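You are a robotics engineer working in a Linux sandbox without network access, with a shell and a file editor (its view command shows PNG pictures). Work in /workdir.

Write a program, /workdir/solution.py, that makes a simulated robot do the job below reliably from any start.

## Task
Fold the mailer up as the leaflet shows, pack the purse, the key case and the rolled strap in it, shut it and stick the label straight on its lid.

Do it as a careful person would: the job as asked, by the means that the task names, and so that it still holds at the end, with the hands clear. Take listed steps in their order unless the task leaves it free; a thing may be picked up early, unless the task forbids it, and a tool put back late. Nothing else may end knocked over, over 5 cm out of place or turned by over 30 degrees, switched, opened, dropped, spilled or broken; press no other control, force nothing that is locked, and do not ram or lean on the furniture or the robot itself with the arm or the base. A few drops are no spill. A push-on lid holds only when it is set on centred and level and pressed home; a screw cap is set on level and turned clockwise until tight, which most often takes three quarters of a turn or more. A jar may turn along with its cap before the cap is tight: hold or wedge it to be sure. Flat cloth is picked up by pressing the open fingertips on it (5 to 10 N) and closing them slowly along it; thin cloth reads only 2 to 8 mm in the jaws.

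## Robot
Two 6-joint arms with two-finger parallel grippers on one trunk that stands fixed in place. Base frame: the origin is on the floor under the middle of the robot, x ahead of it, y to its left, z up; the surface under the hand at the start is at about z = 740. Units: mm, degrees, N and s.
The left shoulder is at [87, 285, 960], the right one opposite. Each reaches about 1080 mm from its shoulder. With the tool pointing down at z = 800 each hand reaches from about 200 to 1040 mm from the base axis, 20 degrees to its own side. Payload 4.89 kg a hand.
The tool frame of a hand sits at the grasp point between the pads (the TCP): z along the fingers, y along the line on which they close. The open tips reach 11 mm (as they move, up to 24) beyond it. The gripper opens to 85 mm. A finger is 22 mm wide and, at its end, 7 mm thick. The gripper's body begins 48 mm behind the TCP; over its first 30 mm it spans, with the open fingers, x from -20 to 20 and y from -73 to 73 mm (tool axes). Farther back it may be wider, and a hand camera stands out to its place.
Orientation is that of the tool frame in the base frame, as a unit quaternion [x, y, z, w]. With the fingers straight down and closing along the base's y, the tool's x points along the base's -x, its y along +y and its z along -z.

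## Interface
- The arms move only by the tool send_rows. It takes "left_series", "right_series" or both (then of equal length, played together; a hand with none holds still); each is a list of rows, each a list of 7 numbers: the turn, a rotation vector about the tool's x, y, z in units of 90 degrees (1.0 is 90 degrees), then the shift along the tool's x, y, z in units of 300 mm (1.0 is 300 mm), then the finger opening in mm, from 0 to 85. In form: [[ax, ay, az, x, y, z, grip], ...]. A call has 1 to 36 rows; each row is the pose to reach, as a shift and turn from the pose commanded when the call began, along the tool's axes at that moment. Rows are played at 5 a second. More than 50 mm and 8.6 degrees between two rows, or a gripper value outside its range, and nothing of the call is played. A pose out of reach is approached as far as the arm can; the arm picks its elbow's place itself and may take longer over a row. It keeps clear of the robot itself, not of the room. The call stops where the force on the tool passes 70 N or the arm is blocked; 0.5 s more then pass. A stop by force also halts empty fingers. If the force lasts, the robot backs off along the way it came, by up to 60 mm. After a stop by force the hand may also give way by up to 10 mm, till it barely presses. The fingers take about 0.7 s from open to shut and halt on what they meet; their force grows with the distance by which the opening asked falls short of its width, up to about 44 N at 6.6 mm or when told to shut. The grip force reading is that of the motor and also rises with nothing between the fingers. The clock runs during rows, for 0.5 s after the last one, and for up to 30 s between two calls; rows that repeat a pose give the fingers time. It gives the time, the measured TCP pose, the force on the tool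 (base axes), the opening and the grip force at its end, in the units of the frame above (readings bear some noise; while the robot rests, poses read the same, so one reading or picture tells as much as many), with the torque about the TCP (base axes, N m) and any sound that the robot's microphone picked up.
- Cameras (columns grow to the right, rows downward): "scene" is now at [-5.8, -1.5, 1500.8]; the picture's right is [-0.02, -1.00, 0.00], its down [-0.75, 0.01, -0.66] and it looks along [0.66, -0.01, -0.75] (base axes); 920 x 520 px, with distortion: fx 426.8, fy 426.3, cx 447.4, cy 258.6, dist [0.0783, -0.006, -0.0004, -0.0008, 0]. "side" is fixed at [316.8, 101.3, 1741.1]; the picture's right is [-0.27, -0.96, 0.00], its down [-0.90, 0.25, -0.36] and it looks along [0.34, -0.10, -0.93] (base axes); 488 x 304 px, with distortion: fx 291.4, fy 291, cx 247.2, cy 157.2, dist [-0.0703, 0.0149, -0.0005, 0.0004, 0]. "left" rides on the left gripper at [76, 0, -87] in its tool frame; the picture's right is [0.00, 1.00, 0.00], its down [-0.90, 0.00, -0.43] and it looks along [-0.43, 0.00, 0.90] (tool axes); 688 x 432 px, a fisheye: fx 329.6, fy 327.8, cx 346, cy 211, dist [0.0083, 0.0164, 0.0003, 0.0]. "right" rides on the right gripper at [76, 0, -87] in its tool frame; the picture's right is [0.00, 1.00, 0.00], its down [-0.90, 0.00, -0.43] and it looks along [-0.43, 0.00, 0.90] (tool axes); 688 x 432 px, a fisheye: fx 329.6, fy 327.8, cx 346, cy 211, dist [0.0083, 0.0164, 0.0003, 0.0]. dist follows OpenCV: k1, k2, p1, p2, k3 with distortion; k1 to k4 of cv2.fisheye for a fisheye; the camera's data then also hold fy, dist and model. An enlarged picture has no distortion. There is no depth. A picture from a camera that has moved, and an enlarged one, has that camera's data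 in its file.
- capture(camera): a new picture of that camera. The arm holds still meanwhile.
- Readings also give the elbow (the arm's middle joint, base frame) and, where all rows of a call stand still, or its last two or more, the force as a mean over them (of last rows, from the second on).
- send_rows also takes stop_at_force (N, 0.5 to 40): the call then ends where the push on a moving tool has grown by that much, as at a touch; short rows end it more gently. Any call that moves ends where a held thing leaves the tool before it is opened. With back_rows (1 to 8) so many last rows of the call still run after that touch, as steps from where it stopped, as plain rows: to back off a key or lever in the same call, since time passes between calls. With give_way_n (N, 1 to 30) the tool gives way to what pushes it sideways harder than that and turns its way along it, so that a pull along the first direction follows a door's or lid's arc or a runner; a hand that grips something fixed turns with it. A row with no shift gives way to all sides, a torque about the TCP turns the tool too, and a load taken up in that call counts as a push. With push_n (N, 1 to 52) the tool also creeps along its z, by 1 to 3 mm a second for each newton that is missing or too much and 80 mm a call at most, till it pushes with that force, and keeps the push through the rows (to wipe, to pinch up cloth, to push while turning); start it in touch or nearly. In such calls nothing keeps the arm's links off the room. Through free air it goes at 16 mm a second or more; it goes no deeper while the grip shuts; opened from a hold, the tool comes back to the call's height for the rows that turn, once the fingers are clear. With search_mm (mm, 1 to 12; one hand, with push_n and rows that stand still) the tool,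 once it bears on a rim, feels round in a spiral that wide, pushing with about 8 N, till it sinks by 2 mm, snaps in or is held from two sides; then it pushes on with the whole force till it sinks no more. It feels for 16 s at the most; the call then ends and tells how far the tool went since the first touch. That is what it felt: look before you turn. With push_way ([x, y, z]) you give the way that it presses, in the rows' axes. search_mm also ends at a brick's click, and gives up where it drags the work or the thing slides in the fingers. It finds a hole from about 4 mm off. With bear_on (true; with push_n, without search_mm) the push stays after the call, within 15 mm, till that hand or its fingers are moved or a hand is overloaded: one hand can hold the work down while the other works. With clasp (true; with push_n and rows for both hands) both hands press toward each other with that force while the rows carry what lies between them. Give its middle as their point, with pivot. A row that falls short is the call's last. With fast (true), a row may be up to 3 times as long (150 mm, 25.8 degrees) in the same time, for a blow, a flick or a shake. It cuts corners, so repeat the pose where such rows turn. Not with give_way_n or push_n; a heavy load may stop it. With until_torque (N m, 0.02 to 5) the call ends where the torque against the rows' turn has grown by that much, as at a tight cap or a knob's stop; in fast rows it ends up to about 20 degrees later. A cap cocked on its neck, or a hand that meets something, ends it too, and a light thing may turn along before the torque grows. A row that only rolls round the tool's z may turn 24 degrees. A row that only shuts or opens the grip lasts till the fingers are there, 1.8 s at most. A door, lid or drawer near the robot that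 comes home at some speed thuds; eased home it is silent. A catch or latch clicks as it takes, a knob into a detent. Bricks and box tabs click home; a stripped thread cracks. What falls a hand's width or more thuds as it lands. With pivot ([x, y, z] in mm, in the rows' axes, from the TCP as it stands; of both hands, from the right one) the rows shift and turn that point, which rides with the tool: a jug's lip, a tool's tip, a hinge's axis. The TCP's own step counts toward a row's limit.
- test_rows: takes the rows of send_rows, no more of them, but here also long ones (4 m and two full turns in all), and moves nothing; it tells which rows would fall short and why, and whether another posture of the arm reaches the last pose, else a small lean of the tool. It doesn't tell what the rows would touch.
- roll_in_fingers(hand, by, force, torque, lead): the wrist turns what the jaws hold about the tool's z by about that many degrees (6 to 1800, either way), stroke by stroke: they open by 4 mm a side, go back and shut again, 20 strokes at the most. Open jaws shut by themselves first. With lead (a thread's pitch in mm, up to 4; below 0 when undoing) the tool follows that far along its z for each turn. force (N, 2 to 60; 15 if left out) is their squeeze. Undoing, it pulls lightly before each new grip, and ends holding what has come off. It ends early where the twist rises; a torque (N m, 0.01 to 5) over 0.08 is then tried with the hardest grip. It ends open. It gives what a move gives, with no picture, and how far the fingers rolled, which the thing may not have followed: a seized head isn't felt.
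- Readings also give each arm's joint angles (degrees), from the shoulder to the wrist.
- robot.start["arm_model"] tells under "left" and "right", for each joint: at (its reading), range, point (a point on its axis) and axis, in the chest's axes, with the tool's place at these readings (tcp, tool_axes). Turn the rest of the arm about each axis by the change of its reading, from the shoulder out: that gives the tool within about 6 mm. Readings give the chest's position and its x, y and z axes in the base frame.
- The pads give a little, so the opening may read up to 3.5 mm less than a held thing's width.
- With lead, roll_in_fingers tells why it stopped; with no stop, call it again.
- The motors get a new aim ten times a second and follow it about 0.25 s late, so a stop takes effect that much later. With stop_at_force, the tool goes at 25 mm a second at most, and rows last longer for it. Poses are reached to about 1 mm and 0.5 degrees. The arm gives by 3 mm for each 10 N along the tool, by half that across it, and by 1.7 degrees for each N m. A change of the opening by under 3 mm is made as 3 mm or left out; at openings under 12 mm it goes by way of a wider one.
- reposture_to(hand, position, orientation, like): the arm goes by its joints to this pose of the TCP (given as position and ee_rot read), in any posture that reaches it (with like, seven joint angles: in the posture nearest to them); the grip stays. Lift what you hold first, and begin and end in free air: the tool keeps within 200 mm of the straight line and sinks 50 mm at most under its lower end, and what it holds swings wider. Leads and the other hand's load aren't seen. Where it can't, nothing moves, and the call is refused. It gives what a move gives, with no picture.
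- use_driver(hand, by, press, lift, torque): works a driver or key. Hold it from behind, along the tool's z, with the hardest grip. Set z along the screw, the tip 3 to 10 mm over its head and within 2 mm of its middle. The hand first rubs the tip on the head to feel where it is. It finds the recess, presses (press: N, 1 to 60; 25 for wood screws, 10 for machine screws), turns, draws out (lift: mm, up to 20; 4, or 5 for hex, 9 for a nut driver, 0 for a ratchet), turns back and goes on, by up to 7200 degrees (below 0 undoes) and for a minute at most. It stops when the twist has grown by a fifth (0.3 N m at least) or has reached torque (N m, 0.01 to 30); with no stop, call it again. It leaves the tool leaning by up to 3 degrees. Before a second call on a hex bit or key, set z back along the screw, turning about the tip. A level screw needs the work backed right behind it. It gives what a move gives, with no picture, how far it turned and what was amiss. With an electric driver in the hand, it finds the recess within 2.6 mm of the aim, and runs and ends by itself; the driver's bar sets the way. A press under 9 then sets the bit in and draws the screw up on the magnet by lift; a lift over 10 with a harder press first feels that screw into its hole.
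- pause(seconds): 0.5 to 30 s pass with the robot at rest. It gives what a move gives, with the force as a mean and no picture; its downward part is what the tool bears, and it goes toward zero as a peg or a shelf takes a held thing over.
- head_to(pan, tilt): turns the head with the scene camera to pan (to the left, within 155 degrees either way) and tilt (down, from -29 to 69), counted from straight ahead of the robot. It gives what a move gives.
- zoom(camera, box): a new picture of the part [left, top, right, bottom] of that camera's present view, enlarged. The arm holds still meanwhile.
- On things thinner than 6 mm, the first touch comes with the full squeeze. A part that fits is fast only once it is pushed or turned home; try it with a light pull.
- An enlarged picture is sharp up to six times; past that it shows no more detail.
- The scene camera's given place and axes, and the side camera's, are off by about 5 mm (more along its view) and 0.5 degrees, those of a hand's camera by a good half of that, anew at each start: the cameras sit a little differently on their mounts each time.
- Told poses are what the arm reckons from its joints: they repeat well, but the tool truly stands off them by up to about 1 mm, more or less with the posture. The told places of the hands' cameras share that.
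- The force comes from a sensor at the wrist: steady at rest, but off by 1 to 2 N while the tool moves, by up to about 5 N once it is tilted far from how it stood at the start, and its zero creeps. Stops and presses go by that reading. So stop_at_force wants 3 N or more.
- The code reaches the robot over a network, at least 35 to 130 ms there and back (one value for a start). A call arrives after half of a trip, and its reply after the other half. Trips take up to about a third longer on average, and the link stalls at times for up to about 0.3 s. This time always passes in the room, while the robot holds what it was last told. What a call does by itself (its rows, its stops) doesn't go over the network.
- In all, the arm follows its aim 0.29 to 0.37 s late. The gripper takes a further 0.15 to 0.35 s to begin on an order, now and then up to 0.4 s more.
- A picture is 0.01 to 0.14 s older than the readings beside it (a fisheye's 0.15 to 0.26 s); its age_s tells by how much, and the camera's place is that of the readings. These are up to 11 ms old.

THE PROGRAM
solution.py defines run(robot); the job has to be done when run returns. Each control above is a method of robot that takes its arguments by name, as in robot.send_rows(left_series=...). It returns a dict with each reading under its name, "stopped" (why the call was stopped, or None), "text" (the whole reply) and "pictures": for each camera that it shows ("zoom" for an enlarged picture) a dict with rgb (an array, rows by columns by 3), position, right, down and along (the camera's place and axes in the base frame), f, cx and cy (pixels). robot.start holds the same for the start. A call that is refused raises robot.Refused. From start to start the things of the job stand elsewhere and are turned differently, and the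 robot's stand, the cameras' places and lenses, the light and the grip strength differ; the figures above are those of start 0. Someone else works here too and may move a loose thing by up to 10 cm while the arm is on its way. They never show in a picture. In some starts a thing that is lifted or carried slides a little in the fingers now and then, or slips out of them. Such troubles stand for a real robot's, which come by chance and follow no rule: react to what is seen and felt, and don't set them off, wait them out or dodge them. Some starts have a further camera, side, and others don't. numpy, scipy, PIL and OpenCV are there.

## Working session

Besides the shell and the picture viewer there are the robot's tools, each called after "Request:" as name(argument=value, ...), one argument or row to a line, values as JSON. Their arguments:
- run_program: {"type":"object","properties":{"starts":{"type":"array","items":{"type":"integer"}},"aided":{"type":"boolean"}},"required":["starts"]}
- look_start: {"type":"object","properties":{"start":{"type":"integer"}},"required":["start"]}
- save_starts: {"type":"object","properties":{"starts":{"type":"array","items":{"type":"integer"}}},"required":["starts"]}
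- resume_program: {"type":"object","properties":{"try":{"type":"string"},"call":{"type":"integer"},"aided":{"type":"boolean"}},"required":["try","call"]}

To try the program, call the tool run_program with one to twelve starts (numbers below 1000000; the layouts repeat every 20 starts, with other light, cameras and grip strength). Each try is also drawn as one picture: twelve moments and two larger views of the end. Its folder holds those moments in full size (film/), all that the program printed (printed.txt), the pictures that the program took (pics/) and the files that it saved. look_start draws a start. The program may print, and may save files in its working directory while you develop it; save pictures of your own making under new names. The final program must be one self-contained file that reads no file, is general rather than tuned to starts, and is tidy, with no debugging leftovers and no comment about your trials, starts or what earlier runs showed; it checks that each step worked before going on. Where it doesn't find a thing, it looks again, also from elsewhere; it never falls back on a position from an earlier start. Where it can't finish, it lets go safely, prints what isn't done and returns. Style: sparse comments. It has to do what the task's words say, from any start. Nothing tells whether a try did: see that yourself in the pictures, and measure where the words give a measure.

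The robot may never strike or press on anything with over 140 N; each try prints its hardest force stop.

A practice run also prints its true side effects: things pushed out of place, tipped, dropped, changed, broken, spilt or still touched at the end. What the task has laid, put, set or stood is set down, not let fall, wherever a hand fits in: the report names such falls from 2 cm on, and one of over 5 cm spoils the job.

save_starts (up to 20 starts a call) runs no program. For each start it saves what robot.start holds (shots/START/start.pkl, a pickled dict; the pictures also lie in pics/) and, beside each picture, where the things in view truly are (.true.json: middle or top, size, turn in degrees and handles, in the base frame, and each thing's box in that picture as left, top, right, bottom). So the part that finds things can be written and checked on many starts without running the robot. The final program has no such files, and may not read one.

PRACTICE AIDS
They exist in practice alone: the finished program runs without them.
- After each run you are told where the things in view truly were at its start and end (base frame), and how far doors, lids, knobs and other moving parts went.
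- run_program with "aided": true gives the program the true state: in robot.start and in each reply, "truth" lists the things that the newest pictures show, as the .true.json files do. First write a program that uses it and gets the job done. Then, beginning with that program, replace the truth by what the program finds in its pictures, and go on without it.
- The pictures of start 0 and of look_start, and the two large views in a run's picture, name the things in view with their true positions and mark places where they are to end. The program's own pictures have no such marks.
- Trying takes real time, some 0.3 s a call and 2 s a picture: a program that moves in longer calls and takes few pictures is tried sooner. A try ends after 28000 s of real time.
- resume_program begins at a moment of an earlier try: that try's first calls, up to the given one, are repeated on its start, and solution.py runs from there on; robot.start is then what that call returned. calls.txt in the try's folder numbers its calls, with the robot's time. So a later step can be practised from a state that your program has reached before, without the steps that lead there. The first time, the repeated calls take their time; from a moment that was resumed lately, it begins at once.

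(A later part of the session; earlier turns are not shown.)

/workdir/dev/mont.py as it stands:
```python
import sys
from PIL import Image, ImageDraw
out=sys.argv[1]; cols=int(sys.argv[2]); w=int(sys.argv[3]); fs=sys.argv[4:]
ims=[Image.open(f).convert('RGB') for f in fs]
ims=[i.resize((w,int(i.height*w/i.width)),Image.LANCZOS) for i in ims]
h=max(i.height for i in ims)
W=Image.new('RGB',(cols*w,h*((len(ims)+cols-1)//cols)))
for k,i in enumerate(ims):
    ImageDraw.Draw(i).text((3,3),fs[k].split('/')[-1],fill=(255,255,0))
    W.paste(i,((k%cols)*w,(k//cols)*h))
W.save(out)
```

Request:
run_program(
  starts=[229010,240013,251015,262018,273001,284007,295012,306009,317005,328003],
  aided=false,
)

```text
start 229010: the program ran to its end; ended at 590 s after 245 calls; force stops 0; side effects: none; picture: runs/085_start229010/film.png
truly, at the start (base frame, mm): mailer middle [632.0, 38.0, 741.0], turned -85.0 degrees; purse middle [753.0, 323.0, 758.0], turned 80.0 degrees; mailer inside top [636.0, 39.0, 743.0], turned -85.0 degrees; key case middle [671.0, 346.0, 758.0], turned 69.0 degrees; rolled strap middle [589.0, 370.0, 759.0], turned -106.0 degrees; label middle [674.0, -359.0, 815.0], turned -79.0 degrees; mailer right inner wall middle [649.0, -143.0, 741.0], turned to 0.0 degrees (shut 90.0, open 0.0); mailer right wall top middle [646.0, -113.0, 741.0], turned to 0.0 degrees (shut 90.0, open 0.0); mailer right outer wall middle [643.0, -82.0, 741.0], turned to -0.0 degrees (shut 90.0, open 0.0); mailer right front ear middle [563.0, -82.0, 741.0], turned to -0.0 degrees (shut 90.0, open 0.0); label feeder middle [733.0, -347.0, 777.0], turned -79.0 degrees; mailer right back ear middle [722.0, -67.0, 741.0], turned to 0.0 degrees (shut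 90.0, open 0.0); order board middle [671.0, 346.0, 744.0], turned 74.0 degrees; mailer left inner wall middle [615.0, 219.0, 741.0], turned to 0.0 degrees (shut 90.0, open 0.0); mailer front wall middle [551.0, 30.0, 741.0], turned to 0.0 degrees (shut 90.0, open 0.0); mailer left wall top middle [617.0, 189.0, 741.0], turned to 0.0 degrees (shut 90.0, open 0.0)
truly, at the end (base frame, mm): mailer middle [550.0, 10.0, 741.0], turned -89.0 degrees; purse middle [535.0, 47.0, 752.0], turned 2.0 degrees; mailer inside top [554.0, 10.0, 743.0], turned -89.0 degrees; key case middle [585.0, 9.0, 752.0], turned 91.0 degrees; rolled strap middle [533.0, -27.0, 753.0], turned -105.0 degrees; label middle [551.0, -11.0, 796.0], turned -90.0 degrees; order board middle [671.0, 346.0, 744.0], turned 74.0 degrees; label feeder middle [733.0, -347.0, 777.0], turned -79.0 degrees; mailer left wall top middle [548.0, 100.0, 796.0], turned to 93.3 degrees (shut 90.0, open 0.0); mailer right wall top middle [552.0, -80.0, 796.0], turned to 92.7 degrees (shut 90.0, open 0.0); mailer left outer wall middle [548.0, 103.0, 769.0], turned to 89.5 degrees (shut 90.0, open 0.0); mailer left front ear middle [517.0, 99.0, 768.0], turned to 89.5 degrees (shut 90.0, open 0.0); mailer left back ear middle [578.0, 100.0, 767.0], turned to 89.5 degrees (shut 90.0, open 0.0); mailer left inner wall middle [548.0, 96.0, 769.0], turned to 85.9 degrees (shut 90.0, open 0.0); mailer left lid wing middle [549.0, 90.0, 774.0], turned to 95.3 degrees (shut 90.0, open 0.0)
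truly, parts that move: mailer right inner wall turns from 90 (shut) to 0 (open) degrees: 0 at the start, 0 to 105.3 on the way, 86.6 at the end; mailer right wall top turns from 90 (shut) to 0 (open) degrees: 0 at the start, 0 to 94.1 on the way, 92.7 at the end; mailer right outer wall turns from 90 (shut) to 0 (open) degrees: -0 at the start, -0 to 90.4 on the way, 89.5 at the end; mailer right front ear turns from 90 (shut) to 0 (open) degrees: -0 at the start, -23.7 to 90 on the way, 89.5 at the end; mailer right back ear turns from 90 (shut) to 0 (open) degrees: 0 at the start, -28.5 to 89.9 on the way, 89.5 at the end; mailer left inner wall turns from 90 (shut) to 0 (open) degrees: 0 at the start, 0 to 111.4 on the way, 85.9 at the end; mailer front wall turns from 90 (shut) to 0 (open) degrees: 0 at the start, 0 to 144.8 on the way, 89.4 at the end; mailer left wall top turns from 90 (shut) to 0 (open) degrees: 0 at the start, -0.7 to 94.9 on the way, 93.3 at the end
The mailer is folded, packed, shut and labelled.

start 240013: the program ran to its end; ended at 606 s after 245 calls; force stops 0; side effects: none; picture: runs/085_start240013/film.png
truly, at the start (base frame, mm): mailer middle [625.0, -47.0, 741.0], turned -78.0 degrees; purse middle [793.0, 372.0, 758.0], turned 100.0 degrees; mailer inside top [629.0, -46.0, 743.0], turned -78.0 degrees; key case middle [708.0, 366.0, 758.0], turned 89.0 degrees; rolled strap middle [623.0, 361.0, 759.0], turned -86.0 degrees; label middle [719.0, -238.0, 815.0], turned -126.0 degrees; mailer right front ear middle [569.0, -174.0, 741.0], turned to -0.0 degrees (shut 90.0, open 0.0); mailer front wall middle [545.0, -63.0, 741.0], turned to 0.0 degrees (shut 90.0, open 0.0); mailer right outer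 wall middle [649.0, -165.0, 741.0], turned to -0.0 degrees (shut 90.0, open 0.0); mailer right wall top middle [656.0, -196.0, 741.0], turned to 0.0 degrees (shut 90.0, open 0.0); mailer right inner wall middle [662.0, -225.0, 741.0], turned to 0.0 degrees (shut 90.0, open 0.0); mailer right back ear middle [726.0, -142.0, 741.0], turned to 0.0 degrees (shut 90.0, open 0.0); mailer left front ear middle [523.0, 48.0, 741.0], turned to -0.0 degrees (shut 90.0, open 0.0); mailer back wall middle [705.0, -30.0, 741.0], turned to -0.0 degrees (shut 90.0, open 0.0); label feeder middle [768.0, -273.0, 777.0], turned -126.0 degrees; mailer left inner wall middle [588.0, 131.0, 741.0], turned to 0.0 degrees (shut 90.0, open 0.0)
truly, at the end (base frame, mm): mailer middle [554.0, 3.0, 741.0], turned -89.0 degrees; purse middle [535.0, 42.0, 752.0], turned -179.0 degrees; mailer inside top [558.0, 3.0, 743.0], turned -89.0 degrees; key case middle [589.0, 4.0, 752.0], turned 91.0 degrees; rolled strap middle [536.0, -31.0, 753.0], turned -87.0 degrees; label middle [555.0, -16.0, 796.0], turned -90.0 degrees; order board middle [708.0, 366.0, 744.0], turned 94.0 degrees; label feeder middle [768.0, -273.0, 777.0], turned -126.0 degrees; mailer left wall top middle [553.0, 93.0, 796.0], turned to 92.9 degrees (shut 90.0, open 0.0); mailer right wall top middle [555.0, -87.0, 796.0], turned to 92.8 degrees (shut 90.0, open 0.0); mailer left outer wall middle [553.0, 97.0, 769.0], turned to 89.5 degrees (shut 90.0, open 0.0); mailer left front ear middle [522.0, 93.0, 768.0], turned to 89.5 degrees (shut 90.0, open 0.0); mailer right outer wall middle [555.0, -90.0, 769.0], turned to 89.5 degrees (shut 90.0, open 0.0)
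truly, parts that move: mailer right front ear turns from 90 (shut) to 0 (open) degrees: -0 at the start, -19.8 to 92.1 on the way, 89.5 at the end; mailer front wall turns from 90 (shut) to 0 (open) degrees: 0 at the start, 0 to 143.3 on the way, 89.4 at the end; mailer right outer wall turns from 90 (shut) to 0 (open) degrees: -0 at the start, -0 to 90.5 on the way, 89.5 at the end; mailer right wall top turns from 90 (shut) to 0 (open) degrees: 0 at the start, 0 to 94.4 on the way, 92.8 at the end; mailer right inner wall turns from 90 (shut) to 0 (open) degrees: 0 at the start, -0.1 to 110.3 on the way, 86.4 at the end; mailer right back ear turns from 90 (shut) to 0 (open) degrees: 0 at the start, -29.4 to 91 on the way, 89.5 at the end; mailer left front ear turns from 90 (shut) to 0 (open) degrees: -0 at the start, -19.8 to 90 on the way, 89.5 at the end; mailer back wall turns from 90 (shut) to 0 (open) degrees: -0 at the start, -0 to 148.5 on the way, 91 at the end
The mailer is folded, packed, shut and labelled.

start 251015: the program ran to its end; ended at 594 s after 251 calls; force stops 0; side effects: none; picture: runs/085_start251015/film.png
truly, at the start (base frame, mm): mailer middle [632.0, 46.0, 741.0], turned -106.0 degrees; purse middle [711.0, 411.0, 758.0], turned 93.0 degrees; mailer inside top [636.0, 45.0, 743.0], turned -106.0 degrees; key case middle [626.0, 416.0, 758.0], turned 82.0 degrees; rolled strap middle [541.0, 421.0, 759.0], turned -93.0 degrees; label middle [670.0, -239.0, 815.0], turned -112.0 degrees; mailer right inner wall middle [582.0, -129.0, 741.0], turned to 0.0 degrees (shut 90.0, open 0.0); mailer right wall top middle [590.0, -100.0, 741.0], turned to 0.0 degrees (shut 90.0, open 0.0); mailer right outer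 wall middle [599.0, -70.0, 741.0], turned to -0.0 degrees (shut 90.0, open 0.0); mailer right front ear middle [524.0, -41.0, 741.0], turned to -0.0 degrees (shut 90.0, open 0.0); order board middle [626.0, 416.0, 744.0], turned 87.0 degrees; mailer right back ear middle [678.0, -85.0, 741.0], turned to 0.0 degrees (shut 90.0, open 0.0); label feeder middle [725.0, -262.0, 777.0], turned -112.0 degrees; mailer front wall middle [554.0, 68.0, 741.0], turned to 0.0 degrees (shut 90.0, open 0.0); mailer right lid wing middle [760.0, -97.0, 741.0], turned to 0.0 degrees (shut 90.0, open 0.0); mailer back wall middle [710.0, 23.0, 741.0], turned to -0.0 degrees (shut 90.0, open 0.0)
truly, at the end (base frame, mm): mailer middle [546.0, 5.0, 741.0], turned -90.0 degrees; purse middle [526.0, 43.0, 752.0], turned -180.0 degrees; mailer inside top [550.0, 5.0, 743.0], turned -90.0 degrees; key case middle [580.0, 4.0, 752.0], turned 90.0 degrees; rolled strap middle [529.0, -31.0, 753.0], turned -94.0 degrees; label middle [547.0, -15.0, 796.0], turned -90.0 degrees; order board middle [626.0, 416.0, 744.0], turned 87.0 degrees; label feeder middle [725.0, -262.0, 777.0], turned -112.0 degrees; mailer left wall top middle [546.0, 95.0, 796.0], turned to 93.5 degrees (shut 90.0, open 0.0); mailer right wall top middle [547.0, -86.0, 796.0], turned to 92.3 degrees (shut 90.0, open 0.0); mailer left outer wall middle [546.0, 98.0, 769.0], turned to 89.5 degrees (shut 90.0, open 0.0); mailer left front ear middle [516.0, 95.0, 768.0], turned to 89.5 degrees (shut 90.0, open 0.0); mailer left back ear middle [576.0, 95.0, 767.0], turned to 89.5 degrees (shut 90.0, open 0.0); mailer left inner wall middle [546.0, 91.0, 769.0], turned to 85.8 degrees (shut 90.0, open 0.0); mailer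 left lid wing middle [547.0, 85.0, 774.0], turned to 93.5 degrees (shut 90.0, open 0.0)
truly, parts that move: mailer right inner wall turns from 90 (shut) to 0 (open) degrees: 0 at the start, 0 to 110.5 on the way, 87 at the end; mailer right wall top turns from 90 (shut) to 0 (open) degrees: 0 at the start, 0 to 94 on the way, 92.3 at the end; mailer right outer wall turns from 90 (shut) to 0 (open) degrees: -0 at the start, -0 to 90.4 on the way, 89.5 at the end; mailer right front ear turns from 90 (shut) to 0 (open) degrees: -0 at the start, -21 to 90 on the way, 89.5 at the end; mailer right back ear turns from 90 (shut) to 0 (open) degrees: 0 at the start, -27.8 to 90 on the way, 89.5 at the end; mailer front wall turns from 90 (shut) to 0 (open) degrees: 0 at the start, 0 to 143.8 on the way, 89.4 at the end; mailer right lid wing turns from 90 (shut) to 0 (open) degrees: 0 at the start, 0 to 161.5 on the way, 93.4 at the end; mailer back wall turns from 90 (shut) to 0 (open) degrees: -0 at the start, -0 to 148.2 on the way, 91 at the end
The mailer is folded, packed, shut and labelled.

start 262018: the program ran to its end; ended at 601 s after 253 calls; force stops 0; side effects: none; picture: runs/085_start262018/film.png
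truly, at the start (base frame, mm): mailer middle [597.0, 71.0, 741.0], turned -84.0 degrees; purse middle [822.0, 329.0, 758.0], turned 74.0 degrees; mailer inside top [601.0, 71.0, 743.0], turned -84.0 degrees; key case middle [743.0, 361.0, 758.0], turned 63.0 degrees; rolled strap middle [665.0, 393.0, 759.0], turned -112.0 degrees; label middle [627.0, -300.0, 815.0], turned -91.0 degrees; mailer right front ear middle [529.0, -50.0, 741.0], turned to -0.0 degrees (shut 90.0, open 0.0); mailer left inner wall middle [577.0, 252.0, 741.0], turned to 0.0 degrees (shut 90.0, open 0.0); mailer right outer wall middle [610.0, -49.0, 741.0], turned to -0.0 degrees (shut 90.0, open 0.0); mailer right wall top middle [613.0, -80.0, 741.0], turned to 0.0 degrees (shut 90.0, open 0.0); mailer right inner wall middle [616.0, -110.0, 741.0], turned to 0.0 degrees (shut 90.0, open 0.0); mailer left wall top middle [581.0, 222.0, 741.0], turned to 0.0 degrees (shut 90.0, open 0.0); mailer left outer wall middle [584.0, 191.0, 741.0], turned to -0.0 degrees (shut 90.0, open 0.0); mailer front wall middle [516.0, 62.0, 741.0], turned to 0.0 degrees (shut 90.0, open 0.0); mailer right back ear middle [688.0, -33.0, 741.0], turned to 0.0 degrees (shut 90.0, open 0.0); mailer left front ear middle [505.0, 175.0, 741.0], turned to -0.0 degrees (shut 90.0, open 0.0)
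truly, at the end (base frame, mm): mailer middle [501.0, 7.0, 741.0], turned -90.0 degrees; purse middle [485.0, 44.0, 752.0], turned 1.0 degrees; mailer inside top [505.0, 7.0, 743.0], turned -90.0 degrees; key case middle [534.0, 8.0, 752.0], turned 90.0 degrees; rolled strap middle [482.0, -28.0, 753.0], turned -113.0 degrees; label middle [501.0, -13.0, 796.0], turned -90.0 degrees; label feeder middle [687.0, -302.0, 777.0], turned -91.0 degrees; order board middle [743.0, 361.0, 744.0], turned 68.0 degrees; mailer left wall top middle [501.0, 97.0, 796.0], turned to 92.6 degrees (shut 90.0, open 0.0); mailer right wall top middle [501.0, -84.0, 796.0], turned to 92.5 degrees (shut 90.0, open 0.0); flannel middle [796.0, 595.0, 761.0], its own corners [[817.0, 584.0, 741.0], [721.0, 617.0, 741.0], [852.0, 522.0, 769.0], [926.0, 538.0, 745.0]], 25% lying open; mailer left outer wall middle [501.0, 100.0, 769.0], turned to 89.5 degrees (shut 90.0, open 0.0); mailer left back ear middle [531.0, 97.0, 767.0], turned to 89.5 degrees (shut 90.0, open 0.0); mailer left inner wall middle [501.0, 93.0, 769.0], turned to 86.7 degrees (shut 90.0, open 0.0)
truly, parts that move: mailer right front ear turns from 90 (shut) to 0 (open) degrees: -0 at the start, -19.8 to 90 on the way, 89.5 at the end; mailer left inner wall turns from 90 (shut) to 0 (open) degrees: 0 at the start, 0 to 110.8 on the way, 86.7 at the end; mailer right outer wall turns from 90 (shut) to 0 (open) degrees: -0 at the start, -0.1 to 90.4 on the way, 89.5 at the end; mailer right wall top turns from 90 (shut) to 0 (open) degrees: 0 at the start, 0 to 94.1 on the way, 92.5 at the end; mailer right inner wall turns from 90 (shut) to 0 (open) degrees: 0 at the start, -0.1 to 107.2 on the way, 86.7 at the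 end; mailer left wall top turns from 90 (shut) to 0 (open) degrees: 0 at the start, -0.7 to 94 on the way, 92.6 at the end; mailer left outer wall turns from 90 (shut) to 0 (open) degrees: -0 at the start, -0.2 to 90.4 on the way, 89.5 at the end; mailer front wall turns from 90 (shut) to 0 (open) degrees: 0 at the start, 0 to 143.3 on the way, 89.4 at the end
The mailer is folded, packed, shut and labelled.

start 273001: the program ran to its end; ended at 608 s after 254 calls; force stops 0; side effects: none; picture: runs/085_start273001/film.png
truly, at the start (base frame, mm): mailer middle [743.0, 129.0, 741.0], turned -54.0 degrees; purse middle [686.0, 429.0, 758.0], turned -70.0 degrees; mailer inside top [746.0, 131.0, 743.0], turned -54.0 degrees; key case middle [769.0, 449.0, 758.0], turned -81.0 degrees; rolled strap middle [851.0, 470.0, 759.0], turned 104.0 degrees; label middle [788.0, -222.0, 815.0], turned -101.0 degrees; mailer right front ear middle [744.0, -10.0, 741.0], turned to -0.0 degrees (shut 90.0, open 0.0); mailer front wall middle [677.0, 81.0, 741.0], turned to 0.0 degrees (shut 90.0, open 0.0); mailer right outer wall middle [813.0, 30.0, 741.0], turned to -0.0 degrees (shut 90.0, open 0.0); mailer left front ear middle [612.0, 174.0, 741.0], turned to -0.0 degrees (shut 90.0, open 0.0); mailer right wall top middle [831.0, 5.0, 741.0], turned to 0.0 degrees (shut 90.0, open 0.0); mailer right inner wall middle [849.0, -20.0, 741.0], turned to 0.0 degrees (shut 90.0, open 0.0); mailer left outer wall middle [672.0, 227.0, 741.0], turned to -0.0 degrees (shut 90.0, open 0.0); mailer right back ear middle [874.0, 83.0, 741.0], turned to 0.0 degrees (shut 90.0, open 0.0); mailer back wall middle [809.0, 176.0, 741.0], turned to -0.0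 degrees (shut 90.0, open 0.0); label feeder middle [847.0, -234.0, 777.0], turned -101.0 degrees
truly, at the end (base frame, mm): mailer middle [646.0, 23.0, 741.0], turned -89.0 degrees; purse middle [626.0, 60.0, 752.0], turned 1.0 degrees; mailer inside top [650.0, 23.0, 743.0], turned -89.0 degrees; key case middle [681.0, 23.0, 752.0], turned -89.0 degrees; rolled strap middle [632.0, -12.0, 753.0], turned 104.0 degrees; label middle [646.0, 4.0, 796.0], turned -89.0 degrees; order board middle [769.0, 449.0, 744.0], turned -76.0 degrees; mailer left wall top middle [644.0, 113.0, 796.0], turned to 93.5 degrees (shut 90.0, open 0.0); mailer left front ear middle [614.0, 112.0, 768.0], turned to 89.5 degrees (shut 90.0, open 0.0); mailer left outer wall middle [644.0, 116.0, 769.0], turned to 89.5 degrees (shut 90.0, open 0.0); mailer left inner wall middle [644.0, 109.0, 769.0], turned to 85.7 degrees (shut 90.0, open 0.0); mailer left lid wing middle [645.0, 103.0, 774.0], turned to 93.5 degrees (shut 90.0, open 0.0)
truly, parts that move: mailer right front ear turns from 90 (shut) to 0 (open) degrees: -0 at the start, -20.2 to 90 on the way, 89.5 at the end; mailer front wall turns from 90 (shut) to 0 (open) degrees: 0 at the start, 0 to 143.5 on the way, 89.4 at the end; mailer right outer wall turns from 90 (shut) to 0 (open) degrees: -0 at the start, -0 to 90.4 on the way, 89.5 at the end; mailer left front ear turns from 90 (shut) to 0 (open) degrees: -0 at the start, -20.2 to 90 on the way, 89.5 at the end; mailer right wall top turns from 90 (shut) to 0 (open) degrees: 0 at the start, 0 to 94 on the way, 92.4 at the end; mailer right inner wall turns from 90 (shut) to 0 (open) degrees: 0 at the start, -0.1 to 110.1 on the way, 86.8 at the end; mailer left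 outer wall turns from 90 (shut) to 0 (open) degrees: -0 at the start, -0.1 to 90.4 on the way, 89.5 at the end; mailer right back ear turns from 90 (shut) to 0 (open) degrees: 0 at the start, -31.9 to 90 on the way, 89.5 at the end
The mailer is folded, packed, shut and labelled.

start 284007: the program ran to its end; ended at 603 s after 254 calls; force stops 0; side effects: none; picture: runs/085_start284007/film.png
truly, at the start (base frame, mm): mailer middle [651.0, 22.0, 741.0], turned -88.0 degrees; purse middle [669.0, 380.0, 758.0], turned -87.0 degrees; mailer inside top [655.0, 22.0, 743.0], turned -88.0 degrees; key case middle [754.0, 376.0, 758.0], turned -98.0 degrees; rolled strap middle [839.0, 372.0, 759.0], turned 87.0 degrees; label middle [688.0, -280.0, 815.0], turned -76.0 degrees; order board middle [754.0, 376.0, 744.0], turned -93.0 degrees; mailer right front ear middle [575.0, -93.0, 741.0], turned to -0.0 degrees (shut 90.0, open 0.0); mailer right inner wall middle [657.0, -160.0, 741.0], turned to 0.0 degrees (shut 90.0, open 0.0); mailer right wall top middle [656.0, -129.0, 741.0], turned to 0.0 degrees (shut 90.0, open 0.0); mailer right outer wall middle [655.0, -99.0, 741.0], turned to -0.0 degrees (shut 90.0, open 0.0); label feeder middle [746.0, -265.0, 777.0], turned -76.0 degrees; mailer front wall middle [570.0, 20.0, 741.0], turned to 0.0 degrees (shut 90.0, open 0.0); mailer left inner wall middle [646.0, 204.0, 741.0], turned to 0.0 degrees (shut 90.0, open 0.0); mailer right back ear middle [735.0, -89.0, 741.0], turned to 0.0 degrees (shut 90.0, open 0.0); flannel middle [846.0, 595.0, 761.0], its own corners [[867.0, 584.0, 741.0], [771.0, 617.0, 741.0], [902.0, 522.0, 769.0], [976.0, 538.0, 745.0]], 25% lying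 open
truly, at the end (base frame, mm): mailer middle [550.0, 6.0, 741.0], turned -90.0 degrees; purse middle [534.0, 43.0, 752.0], turned -1.0 degrees; mailer inside top [554.0, 6.0, 743.0], turned -90.0 degrees; key case middle [580.0, 5.0, 759.0], turned -92.0 degrees; rolled strap middle [534.0, -29.0, 753.0], turned 86.0 degrees; label middle [549.0, -14.0, 796.0], turned -91.0 degrees; order board middle [754.0, 376.0, 744.0], turned -93.0 degrees; label feeder middle [746.0, -265.0, 777.0], turned -76.0 degrees; mailer left wall top middle [550.0, 96.0, 796.0], turned to 93.0 degrees (shut 90.0, open 0.0); mailer right wall top middle [550.0, -84.0, 796.0], turned to 92.3 degrees (shut 90.0, open 0.0); mailer left outer wall middle [550.0, 100.0, 769.0], turned to 89.5 degrees (shut 90.0, open 0.0); mailer left front ear middle [519.0, 96.0, 768.0], turned to 89.5 degrees (shut 90.0, open 0.0); mailer left inner wall middle [550.0, 93.0, 769.0], turned to 86.3 degrees (shut 90.0, open 0.0); mailer left back ear middle [580.0, 96.0, 767.0], turned to 89.5 degrees (shut 90.0, open 0.0); mailer left lid wing middle [550.0, 87.0, 774.0], turned to 94.4 degrees (shut 90.0, open 0.0)
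truly, parts that move: mailer right front ear turns from 90 (shut) to 0 (open) degrees: -0 at the start, -21.5 to 90 on the way, 89.5 at the end; mailer right inner wall turns from 90 (shut) to 0 (open) degrees: 0 at the start, 0 to 111 on the way, 86.9 at the end; mailer right wall top turns from 90 (shut) to 0 (open) degrees: 0 at the start, 0 to 93.9 on the way, 92.3 at the end; mailer right outer wall turns from 90 (shut) to 0 (open) degrees: -0 at the start, -0 to 90.5 on the way, 89.5 at the end; mailer front wall turns from 90 (shut) to 0 (open) degrees: 0 at the start, 0 to 144 on the way, 89.4 at the end; mailer left inner wall turns from 90 (shut) to 0 (open) degrees: 0 at the start, 0 to 109.5 on the way, 86.3 at the end; mailer right back ear turns from 90 (shut) to 0 (open) degrees: 0 at the start, -27.8 to 90 on the way, 89.5 at the end; mailer left wall top turns from 90 (shut) to 0 (open) degrees: 0 at the start, -0.7 to 98.9 on the way, 93 at the end
The mailer is folded, packed, shut and labelled.

start 295012: the program ran to its end; ended at 599 s after 258 calls; force stops 0; side effects: none; picture: runs/085_start295012/film.png
truly, at the start (base frame, mm): mailer middle [482.0, -22.0, 741.0], turned -84.0 degrees; purse middle [493.0, 284.0, 758.0], turned -75.0 degrees; mailer inside top [486.0, -21.0, 743.0], turned -84.0 degrees; key case middle [578.0, 297.0, 758.0], turned -86.0 degrees; rolled strap middle [662.0, 309.0, 759.0], turned 99.0 degrees; label middle [510.0, -365.0, 815.0], turned -90.0 degrees; order board middle [578.0, 297.0, 744.0], turned -81.0 degrees; mailer left lid wing middle [633.0, 96.0, 741.0], turned to 0.0 degrees (shut 90.0, open 0.0); mailer left back ear middle [550.0, 99.0, 741.0], turned to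 0.0 degrees (shut 90.0, open 0.0); mailer left inner wall middle [464.0, 159.0, 741.0], turned to 0.0 degrees (shut 90.0, open 0.0); mailer right inner wall middle [500.0, -203.0, 741.0], turned to 0.0 degrees (shut 90.0, open 0.0); mailer right wall top middle [497.0, -173.0, 741.0], turned to 0.0 degrees (shut 90.0, open 0.0); flannel middle [746.0, 495.0, 761.0], its own corners [[767.0, 484.0, 741.0], [671.0, 517.0, 741.0], [802.0, 422.0, 769.0], [876.0, 438.0, 745.0]], 25% lying open; mailer right outer wall middle [494.0, -142.0, 741.0], turned to -0.0 degrees (shut 90.0, open 0.0); label feeder middle [570.0, -365.0, 777.0], turned -90.0 degrees; mailer left wall top middle [467.0, 129.0, 741.0], turned to 0.0 degrees (shut 90.0, open 0.0)
truly, at the end (base frame, mm): mailer middle [493.0, 8.0, 741.0], turned -89.0 degrees; purse middle [474.0, 46.0, 752.0], turned 0.0 degrees; mailer inside top [497.0, 8.0, 743.0], turned -89.0 degrees; key case middle [528.0, 8.0, 752.0], turned -90.0 degrees; rolled strap middle [477.0, -28.0, 753.0], turned 100.0 degrees; label middle [492.0, -13.0, 796.0], turned -88.0 degrees; label feeder middle [570.0, -365.0, 777.0], turned -90.0 degrees; order board middle [578.0, 297.0, 744.0], turned -81.0 degrees; flannel middle [746.0, 495.0, 761.0], its own corners [[767.0, 484.0, 741.0], [671.0, 517.0, 741.0], [802.0, 422.0, 769.0], [876.0, 438.0, 745.0]], 25% lying open; mailer left wall top middle [493.0, 99.0, 796.0], turned to 93.2 degrees (shut 90.0, open 0.0); mailer right wall top middle [494.0, -82.0, 796.0], turned to 92.4 degrees (shut 90.0, open 0.0); mailer left outer wall middle [493.0, 102.0, 769.0], turned to 89.5 degrees (shut 90.0, open 0.0); mailer left back ear middle [523.0, 99.0, 767.0], turned to 89.5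 degrees (shut 90.0, open 0.0); mailer left inner wall middle [493.0, 95.0, 769.0], turned to 86.0 degrees (shut 90.0, open 0.0); mailer left lid wing middle [493.0, 89.0, 774.0], turned to 94.6 degrees (shut 90.0, open 0.0)
truly, parts that move: mailer left lid wing turns from 90 (shut) to 0 (open) degrees: 0 at the start, 0 to 163.6 on the way, 94.6 at the end; mailer left back ear turns from 90 (shut) to 0 (open) degrees: 0 at the start, -39.7 to 90.5 on the way, 89.5 at the end; mailer left inner wall turns from 90 (shut) to 0 (open) degrees: 0 at the start, 0 to 109.7 on the way, 86 at the end; mailer right inner wall turns from 90 (shut) to 0 (open) degrees: 0 at the start, -0.1 to 110 on the way, 86.8 at the end; mailer right wall top turns from 90 (shut) to 0 (open) degrees: 0 at the start, 0 to 93.9 on the way, 92.4 at the end; mailer right outer wall turns from 90 (shut) to 0 (open) degrees: -0 at the start, -0 to 90.4 on the way, 89.5 at the end; mailer left wall top turns from 90 (shut) to 0 (open) degrees: 0 at the start, -0.7 to 94.7 on the way, 93.2 at the end; mailer right back ear turns from 90 (shut) to 0 (open) degrees: 0 at the start, -39.7 to 90 on the way, 89.5 at the end
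The mailer is folded, packed, shut and labelled.

start 306009: the program ran to its end; ended at 609 s after 254 calls; force stops 0; side effects: none; picture: runs/085_start306009/film.png
truly, at the start (base frame, mm): mailer middle [579.0, 62.0, 741.0], turned -82.0 degrees; purse middle [606.0, 460.0, 758.0], turned -103.0 degrees; mailer inside top [583.0, 63.0, 743.0], turned -82.0 degrees; key case middle [687.0, 433.0, 758.0], turned -114.0 degrees; rolled strap middle [768.0, 406.0, 759.0], turned 71.0 degrees; label middle [588.0, -226.0, 815.0], turned -96.0 degrees; mailer right inner wall middle [605.0, -118.0, 741.0], turned to 0.0 degrees (shut 90.0, open 0.0); mailer right wall top middle [601.0, -88.0, 741.0], turned to 0.0 degrees (shut 90.0, open 0.0); mailer right front ear middle [516.0, -62.0, 741.0], turned to -0.0 degrees (shut 90.0, open 0.0); label feeder middle [648.0, -233.0, 777.0], turned -96.0 degrees; mailer right outer wall middle [596.0, -57.0, 741.0], turned to -0.0 degrees (shut 90.0, open 0.0); order board middle [687.0, 433.0, 744.0], turned -109.0 degrees; mailer right back ear middle [675.0, -39.0, 741.0], turned to 0.0 degrees (shut 90.0, open 0.0); mailer front wall middle [499.0, 51.0, 741.0], turned to 0.0 degrees (shut 90.0, open 0.0); mailer back wall middle [660.0, 74.0, 741.0], turned to -0.0 degrees (shut 90.0, open 0.0); mailer left inner wall middle [553.0, 243.0, 741.0], turned to 0.0 degrees (shut 90.0, open 0.0)
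truly, at the end (base frame, mm): mailer middle [502.0, 27.0, 741.0], turned -89.0 degrees; purse middle [487.0, 66.0, 752.0], turned -179.0 degrees; mailer inside top [506.0, 27.0, 743.0], turned -89.0 degrees; key case middle [536.0, 27.0, 752.0], turned -89.0 degrees; rolled strap middle [488.0, -7.0, 753.0], turned 72.0 degrees; label middle [502.0, 6.0, 796.0], turned -88.0 degrees; order board middle [687.0, 433.0, 744.0], turned -109.0 degrees; label feeder middle [648.0, -233.0, 777.0], turned -96.0 degrees; mailer left wall top middle [501.0, 117.0, 796.0], turned to 92.7 degrees (shut 90.0, open 0.0); mailer left outer wall middle [501.0, 121.0, 769.0], turned to 89.5 degrees (shut 90.0, open 0.0); mailer left back ear middle [531.0, 118.0, 767.0], turned to 89.5 degrees (shut 90.0, open 0.0); mailer left inner wall middle [501.0, 114.0, 769.0], turned to 86.5 degrees (shut 90.0, open 0.0); mailer left lid wing middle [502.0, 108.0, 774.0], turned to 94.8 degrees (shut 90.0, open 0.0); mailer left front ear middle [470.0, 117.0, 768.0], turned to 89.5 degrees (shut 90.0, open 0.0)
truly, parts that move: mailer right inner wall turns from 90 (shut) to 0 (open) degrees: 0 at the start, -0.1 to 110.3 on the way, 86.7 at the end; mailer right wall top turns from 90 (shut) to 0 (open) degrees: 0 at the start, 0 to 94.1 on the way, 92.5 at the end; mailer right front ear turns from 90 (shut) to 0 (open) degrees: -0 at the start, -21.6 to 91 on the way, 89.5 at the end; mailer right outer wall turns from 90 (shut) to 0 (open) degrees: -0 at the start, -0 to 90.5 on the way, 89.5 at the end; mailer right back ear turns from 90 (shut) to 0 (open) degrees: 0 at the start, -33 to 90.6 on the way, 89.5 at the end; mailer front wall turns from 90 (shut) to 0 (open) degrees: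 0 at the start, 0 to 144 on the way, 89.4 at the end; mailer back wall turns from 90 (shut) to 0 (open) degrees: -0 at the start, -0 to 149.4 on the way, 91 at the end; mailer left inner wall turns from 90 (shut) to 0 (open) degrees: 0 at the start, 0 to 108.4 on the way, 86.5 at the end
The mailer is folded, packed, shut and labelled.

start 317005: the program ran to its end; ended at 622 s after 262 calls; force stops 0; side effects: none; picture: runs/085_start317005/film.png
truly, at the start (base frame, mm): mailer middle [550.0, 15.0, 741.0], turned -70.0 degrees; purse middle [561.0, 341.0, 758.0], turned 11.0 degrees; mailer inside top [554.0, 16.0, 743.0], turned -70.0 degrees; key case middle [555.0, 426.0, 758.0], turned 0.0 degrees; rolled strap middle [548.0, 511.0, 759.0], turned -175.0 degrees; label middle [607.0, -271.0, 815.0], turned -106.0 degrees; order board middle [555.0, 426.0, 744.0], turned 5.0 degrees; mailer right outer wall middle [591.0, -99.0, 741.0], turned to -0.0 degrees (shut 90.0, open 0.0); mailer front wall middle [474.0, -13.0, 741.0], turned to 0.0 degrees (shut 90.0, open 0.0); mailer right front ear middle [513.0, -119.0, 741.0], turned to -0.0 degrees (shut 90.0, open 0.0); mailer right wall top middle [601.0, -128.0, 741.0], turned to 0.0 degrees (shut 90.0, open 0.0); mailer back wall middle [627.0, 42.0, 741.0], turned to -0.0 degrees (shut 90.0, open 0.0); mailer right back ear middle [664.0, -65.0, 741.0], turned to 0.0 degrees (shut 90.0, open 0.0); mailer right inner wall middle [612.0, -157.0, 741.0], turned to 0.0 degrees (shut 90.0, open 0.0); mailer left outer wall middle [509.0, 128.0, 741.0], turned to -0.0 degrees (shut 90.0, open 0.0); mailer right lid wing middle [737.0, -26.0, 741.0], turned to 0.0 degrees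 (shut 90.0, open 0.0)
truly, at the end (base frame, mm): mailer middle [500.0, 8.0, 741.0], turned -89.0 degrees; purse middle [483.0, 46.0, 752.0], turned 2.0 degrees; mailer inside top [504.0, 8.0, 743.0], turned -89.0 degrees; key case middle [535.0, 8.0, 752.0], turned -89.0 degrees; rolled strap middle [486.0, -28.0, 753.0], turned -170.0 degrees; label middle [500.0, -13.0, 796.0], turned -89.0 degrees; order board middle [555.0, 426.0, 744.0], turned 5.0 degrees; label feeder middle [664.0, -287.0, 777.0], turned -106.0 degrees; mailer left wall top middle [499.0, 98.0, 796.0], turned to 93.1 degrees (shut 90.0, open 0.0); mailer right wall top middle [502.0, -83.0, 796.0], turned to 92.5 degrees (shut 90.0, open 0.0); flannel middle [796.0, 595.0, 761.0], its own corners [[817.0, 584.0, 741.0], [721.0, 617.0, 741.0], [852.0, 522.0, 769.0], [926.0, 538.0, 745.0]], 25% lying open; mailer left outer wall middle [499.0, 101.0, 769.0], turned to 89.5 degrees (shut 90.0, open 0.0); mailer left back ear middle [529.0, 98.0, 767.0], turned to 89.5 degrees (shut 90.0, open 0.0); mailer left inner wall middle [499.0, 94.0, 769.0], turned to 86.1 degrees (shut 90.0, open 0.0); mailer left lid wing middle [500.0, 88.0, 774.0], turned to 94.8 degrees (shut 90.0, open 0.0)
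truly, parts that move: mailer right outer wall turns from 90 (shut) to 0 (open) degrees: -0 at the start, -0 to 90.4 on the way, 89.5 at the end; mailer front wall turns from 90 (shut) to 0 (open) degrees: 0 at the start, 0 to 143.5 on the way, 89.4 at the end; mailer right front ear turns from 90 (shut) to 0 (open) degrees: -0 at the start, -20.3 to 89.9 on the way, 89.5 at the end; mailer right wall top turns from 90 (shut) to 0 (open) degrees: 0 at the start, 0 to 93.9 on the way, 92.5 at the end; mailer back wall turns from 90 (shut) to 0 (open) degrees: -0 at the start, -0 to 149.3 on the way, 91 at the end; mailer right back ear turns from 90 (shut) to 0 (open) degrees: 0 at the start, -32.8 to 89.9 on the way, 89.5 at the end; mailer right inner wall turns from 90 (shut) to 0 (open) degrees: 0 at the start, -0.1 to 109.9 on the way, 86.8 at the end; mailer left outer wall turns from 90 (shut) to 0 (open) degrees: -0 at the start, -0 to 90.5 on the way, 89.5 at the end
The mailer is folded, packed, shut and labelled.

start 328003: the program ran to its end; ended at 591 s after 250 calls; force stops 0; side effects: none; picture: runs/085_start328003/film.png
truly, at the start (base frame, mm): mailer middle [564.0, -8.0, 741.0], turned -98.0 degrees; purse middle [680.0, 301.0, 758.0], turned 100.0 degrees; mailer inside top [567.0, -8.0, 743.0], turned -98.0 degrees; key case middle [595.0, 295.0, 758.0], turned 89.0 degrees; rolled strap middle [510.0, 288.0, 759.0], turned -86.0 degrees; label middle [642.0, -376.0, 815.0], turned -70.0 degrees; mailer right wall top middle [543.0, -158.0, 741.0], turned to 0.0 degrees (shut 90.0, open 0.0); mailer right inner wall middle [539.0, -188.0, 741.0], turned to 0.0 degrees (shut 90.0, open 0.0); mailer right outer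 wall middle [547.0, -128.0, 741.0], turned to -0.0 degrees (shut 90.0, open 0.0); mailer right back ear middle [628.0, -131.0, 741.0], turned to 0.0 degrees (shut 90.0, open 0.0); order board middle [595.0, 295.0, 744.0], turned 94.0 degrees; mailer right front ear middle [469.0, -110.0, 741.0], turned to -0.0 degrees (shut 90.0, open 0.0); mailer right lid wing middle [711.0, -130.0, 741.0], turned to 0.0 degrees (shut 90.0, open 0.0); mailer back wall middle [644.0, -19.0, 741.0], turned to -0.0 degrees (shut 90.0, open 0.0); label feeder middle [698.0, -355.0, 777.0], turned -70.0 degrees; mailer front wall middle [483.0, 3.0, 741.0], turned to 0.0 degrees (shut 90.0, open 0.0)
truly, at the end (base frame, mm): mailer middle [500.0, 7.0, 741.0], turned -90.0 degrees; purse middle [483.0, 45.0, 752.0], turned -180.0 degrees; mailer inside top [504.0, 7.0, 743.0], turned -90.0 degrees; key case middle [532.0, 6.0, 752.0], turned 90.0 degrees; rolled strap middle [480.0, -29.0, 753.0], turned -85.0 degrees; label middle [500.0, -14.0, 796.0], turned -89.0 degrees; label feeder middle [698.0, -355.0, 777.0], turned -70.0 degrees; order board middle [595.0, 295.0, 744.0], turned 94.0 degrees; flannel middle [796.0, 495.0, 761.0], its own corners [[817.0, 484.0, 741.0], [721.0, 517.0, 741.0], [852.0, 422.0, 769.0], [926.0, 438.0, 745.0]], 25% lying open; mailer left wall top middle [500.0, 97.0, 796.0], turned to 93.0 degrees (shut 90.0, open 0.0); mailer right wall top middle [500.0, -83.0, 796.0], turned to 92.8 degrees (shut 90.0, open 0.0); mailer left outer wall middle [500.0, 100.0, 769.0], turned to 89.5 degrees (shut 90.0, open 0.0); mailer left back ear middle [530.0, 97.0, 767.0], turned to 89.5 degrees (shut 90.0, open 0.0); mailer left inner wall middle [500.0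, 93.0, 769.0], turned to 86.3 degrees (shut 90.0, open 0.0); mailer left lid wing middle [500.0, 88.0, 774.0], turned to 93.1 degrees (shut 90.0, open 0.0)
truly, parts that move: mailer right wall top turns from 90 (shut) to 0 (open) degrees: 0 at the start, 0 to 94.4 on the way, 92.8 at the end; mailer right inner wall turns from 90 (shut) to 0 (open) degrees: 0 at the start, 0 to 105.4 on the way, 86.4 at the end; mailer right outer wall turns from 90 (shut) to 0 (open) degrees: -0 at the start, -0 to 90.3 on the way, 89.5 at the end; mailer right back ear turns from 90 (shut) to 0 (open) degrees: 0 at the start, -27.8 to 89.8 on the way, 89.5 at the end; mailer right front ear turns from 90 (shut) to 0 (open) degrees: -0 at the start, -22.4 to 89.8 on the way, 89.5 at the end; mailer right lid wing turns from 90 (shut) to 0 (open) degrees: 0 at the start, 0 to 163.6 on the way, 94.6 at the end; mailer back wall turns from 90 (shut) to 0 (open) degrees: -0 at the start, -0 to 148.1 on the way, 91 at the end; mailer front wall turns from 90 (shut) to 0 (open) degrees: 0 at the start, 0 to 144.3 on the way, 89.4 at the end
The mailer is folded, packed, shut and labelled.
```

```bash
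cd /workdir && ls runs/085_start284007 runs/085_start284007/pics | head -120; for d in runs/085_*; do echo $d; cat $d/printed.txt; done; python3 dev/mont.py pics/m.png 4 480 $(for d in runs/085_*; do ls $d/pics/*zoom.png | tail -1; done)
```

```text
runs/085_start284007:
calls.txt
film
film.png
pics
printed.txt
solution.py

runs/085_start284007/pics:
000_left.json
000_left.png
000_right.json
000_right.png
000_scene.json
000_scene.png
000_side.json
000_side.png
003_scene.json
003_scene.png
004_scene.json
004_scene.png
005_zoom.json
005_zoom.png
008_zoom.json
008_zoom.png
011_zoom.json
011_zoom.png
016_zoom.json
016_zoom.png
019_zoom.json
019_zoom.png
022_scene.json
022_scene.png
023_zoom.json
023_zoom.png
026_scene.json
026_scene.png
027_zoom.json
027_zoom.png
028_scene.json
028_scene.png
029_scene.json
029_scene.png
030_scene.json
030_scene.png
031_scene.json
031_scene.png
032_scene.json
032_scene.png
034_zoom.json
034_zoom.png
041_zoom.json
041_zoom.png
043_zoom.json
043_zoom.png
049_zoom.json
049_zoom.png
064_zoom.json
064_zoom.png
075_zoom.json
075_zoom.png
087_zoom.json
087_zoom.png
089_zoom.json
089_zoom.png
093_zoom.json
093_zoom.png
096_zoom.json
096_zoom.png
098_zoom.json
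098_zoom.png
102_zoom.json
102_zoom.png
105_zoom.json
105_zoom.png
109_zoom.json
109_zoom.png
113_zoom.json
113_zoom.png
115_zoom.json
115_zoom.png
118_zoom.json
118_zoom.png
121_zoom.json
121_zoom.png
125_zoom.json
125_zoom.png
127_zoom.json
127_zoom.png
138_zoom.json
138_zoom.png
141_zoom.json
141_zoom.png
153_zoom.json
153_zoom.png
155_zoom.json
155_zoom.png
159_scene.json
159_scene.png
160_zoom.json
160_zoom.png
161_zoom.json
161_zoom.png
162_scene.json
162_scene.png
163_scene.json
163_scene.png
164_scene.json
164_scene.png
165_scene.json
165_scene.png
166_scene.json
166_scene.png
169_zoom.json
169_zoom.png
174_zoom.json
174_zoom.png
178_zoom.json
178_zoom.png
180_zoom.json
runs/085_start229010
The mailer is folded, packed, shut and labelled.
runs/085_start240013
The mailer is folded, packed, shut and labelled.
runs/085_start251015
The mailer is folded, packed, shut and labelled.
runs/085_start262018
The mailer is folded, packed, shut and labelled.
runs/085_start273001
The mailer is folded, packed, shut and labelled.
runs/085_start284007
The mailer is folded, packed, shut and labelled.
runs/085_start295012
The mailer is folded, packed, shut and labelled.
runs/085_start306009
The mailer is folded, packed, shut and labelled.
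runs/085_start317005
The mailer is folded, packed, shut and labelled.
runs/085_start328003
The mailer is folded, packed, shut and labelled.
```

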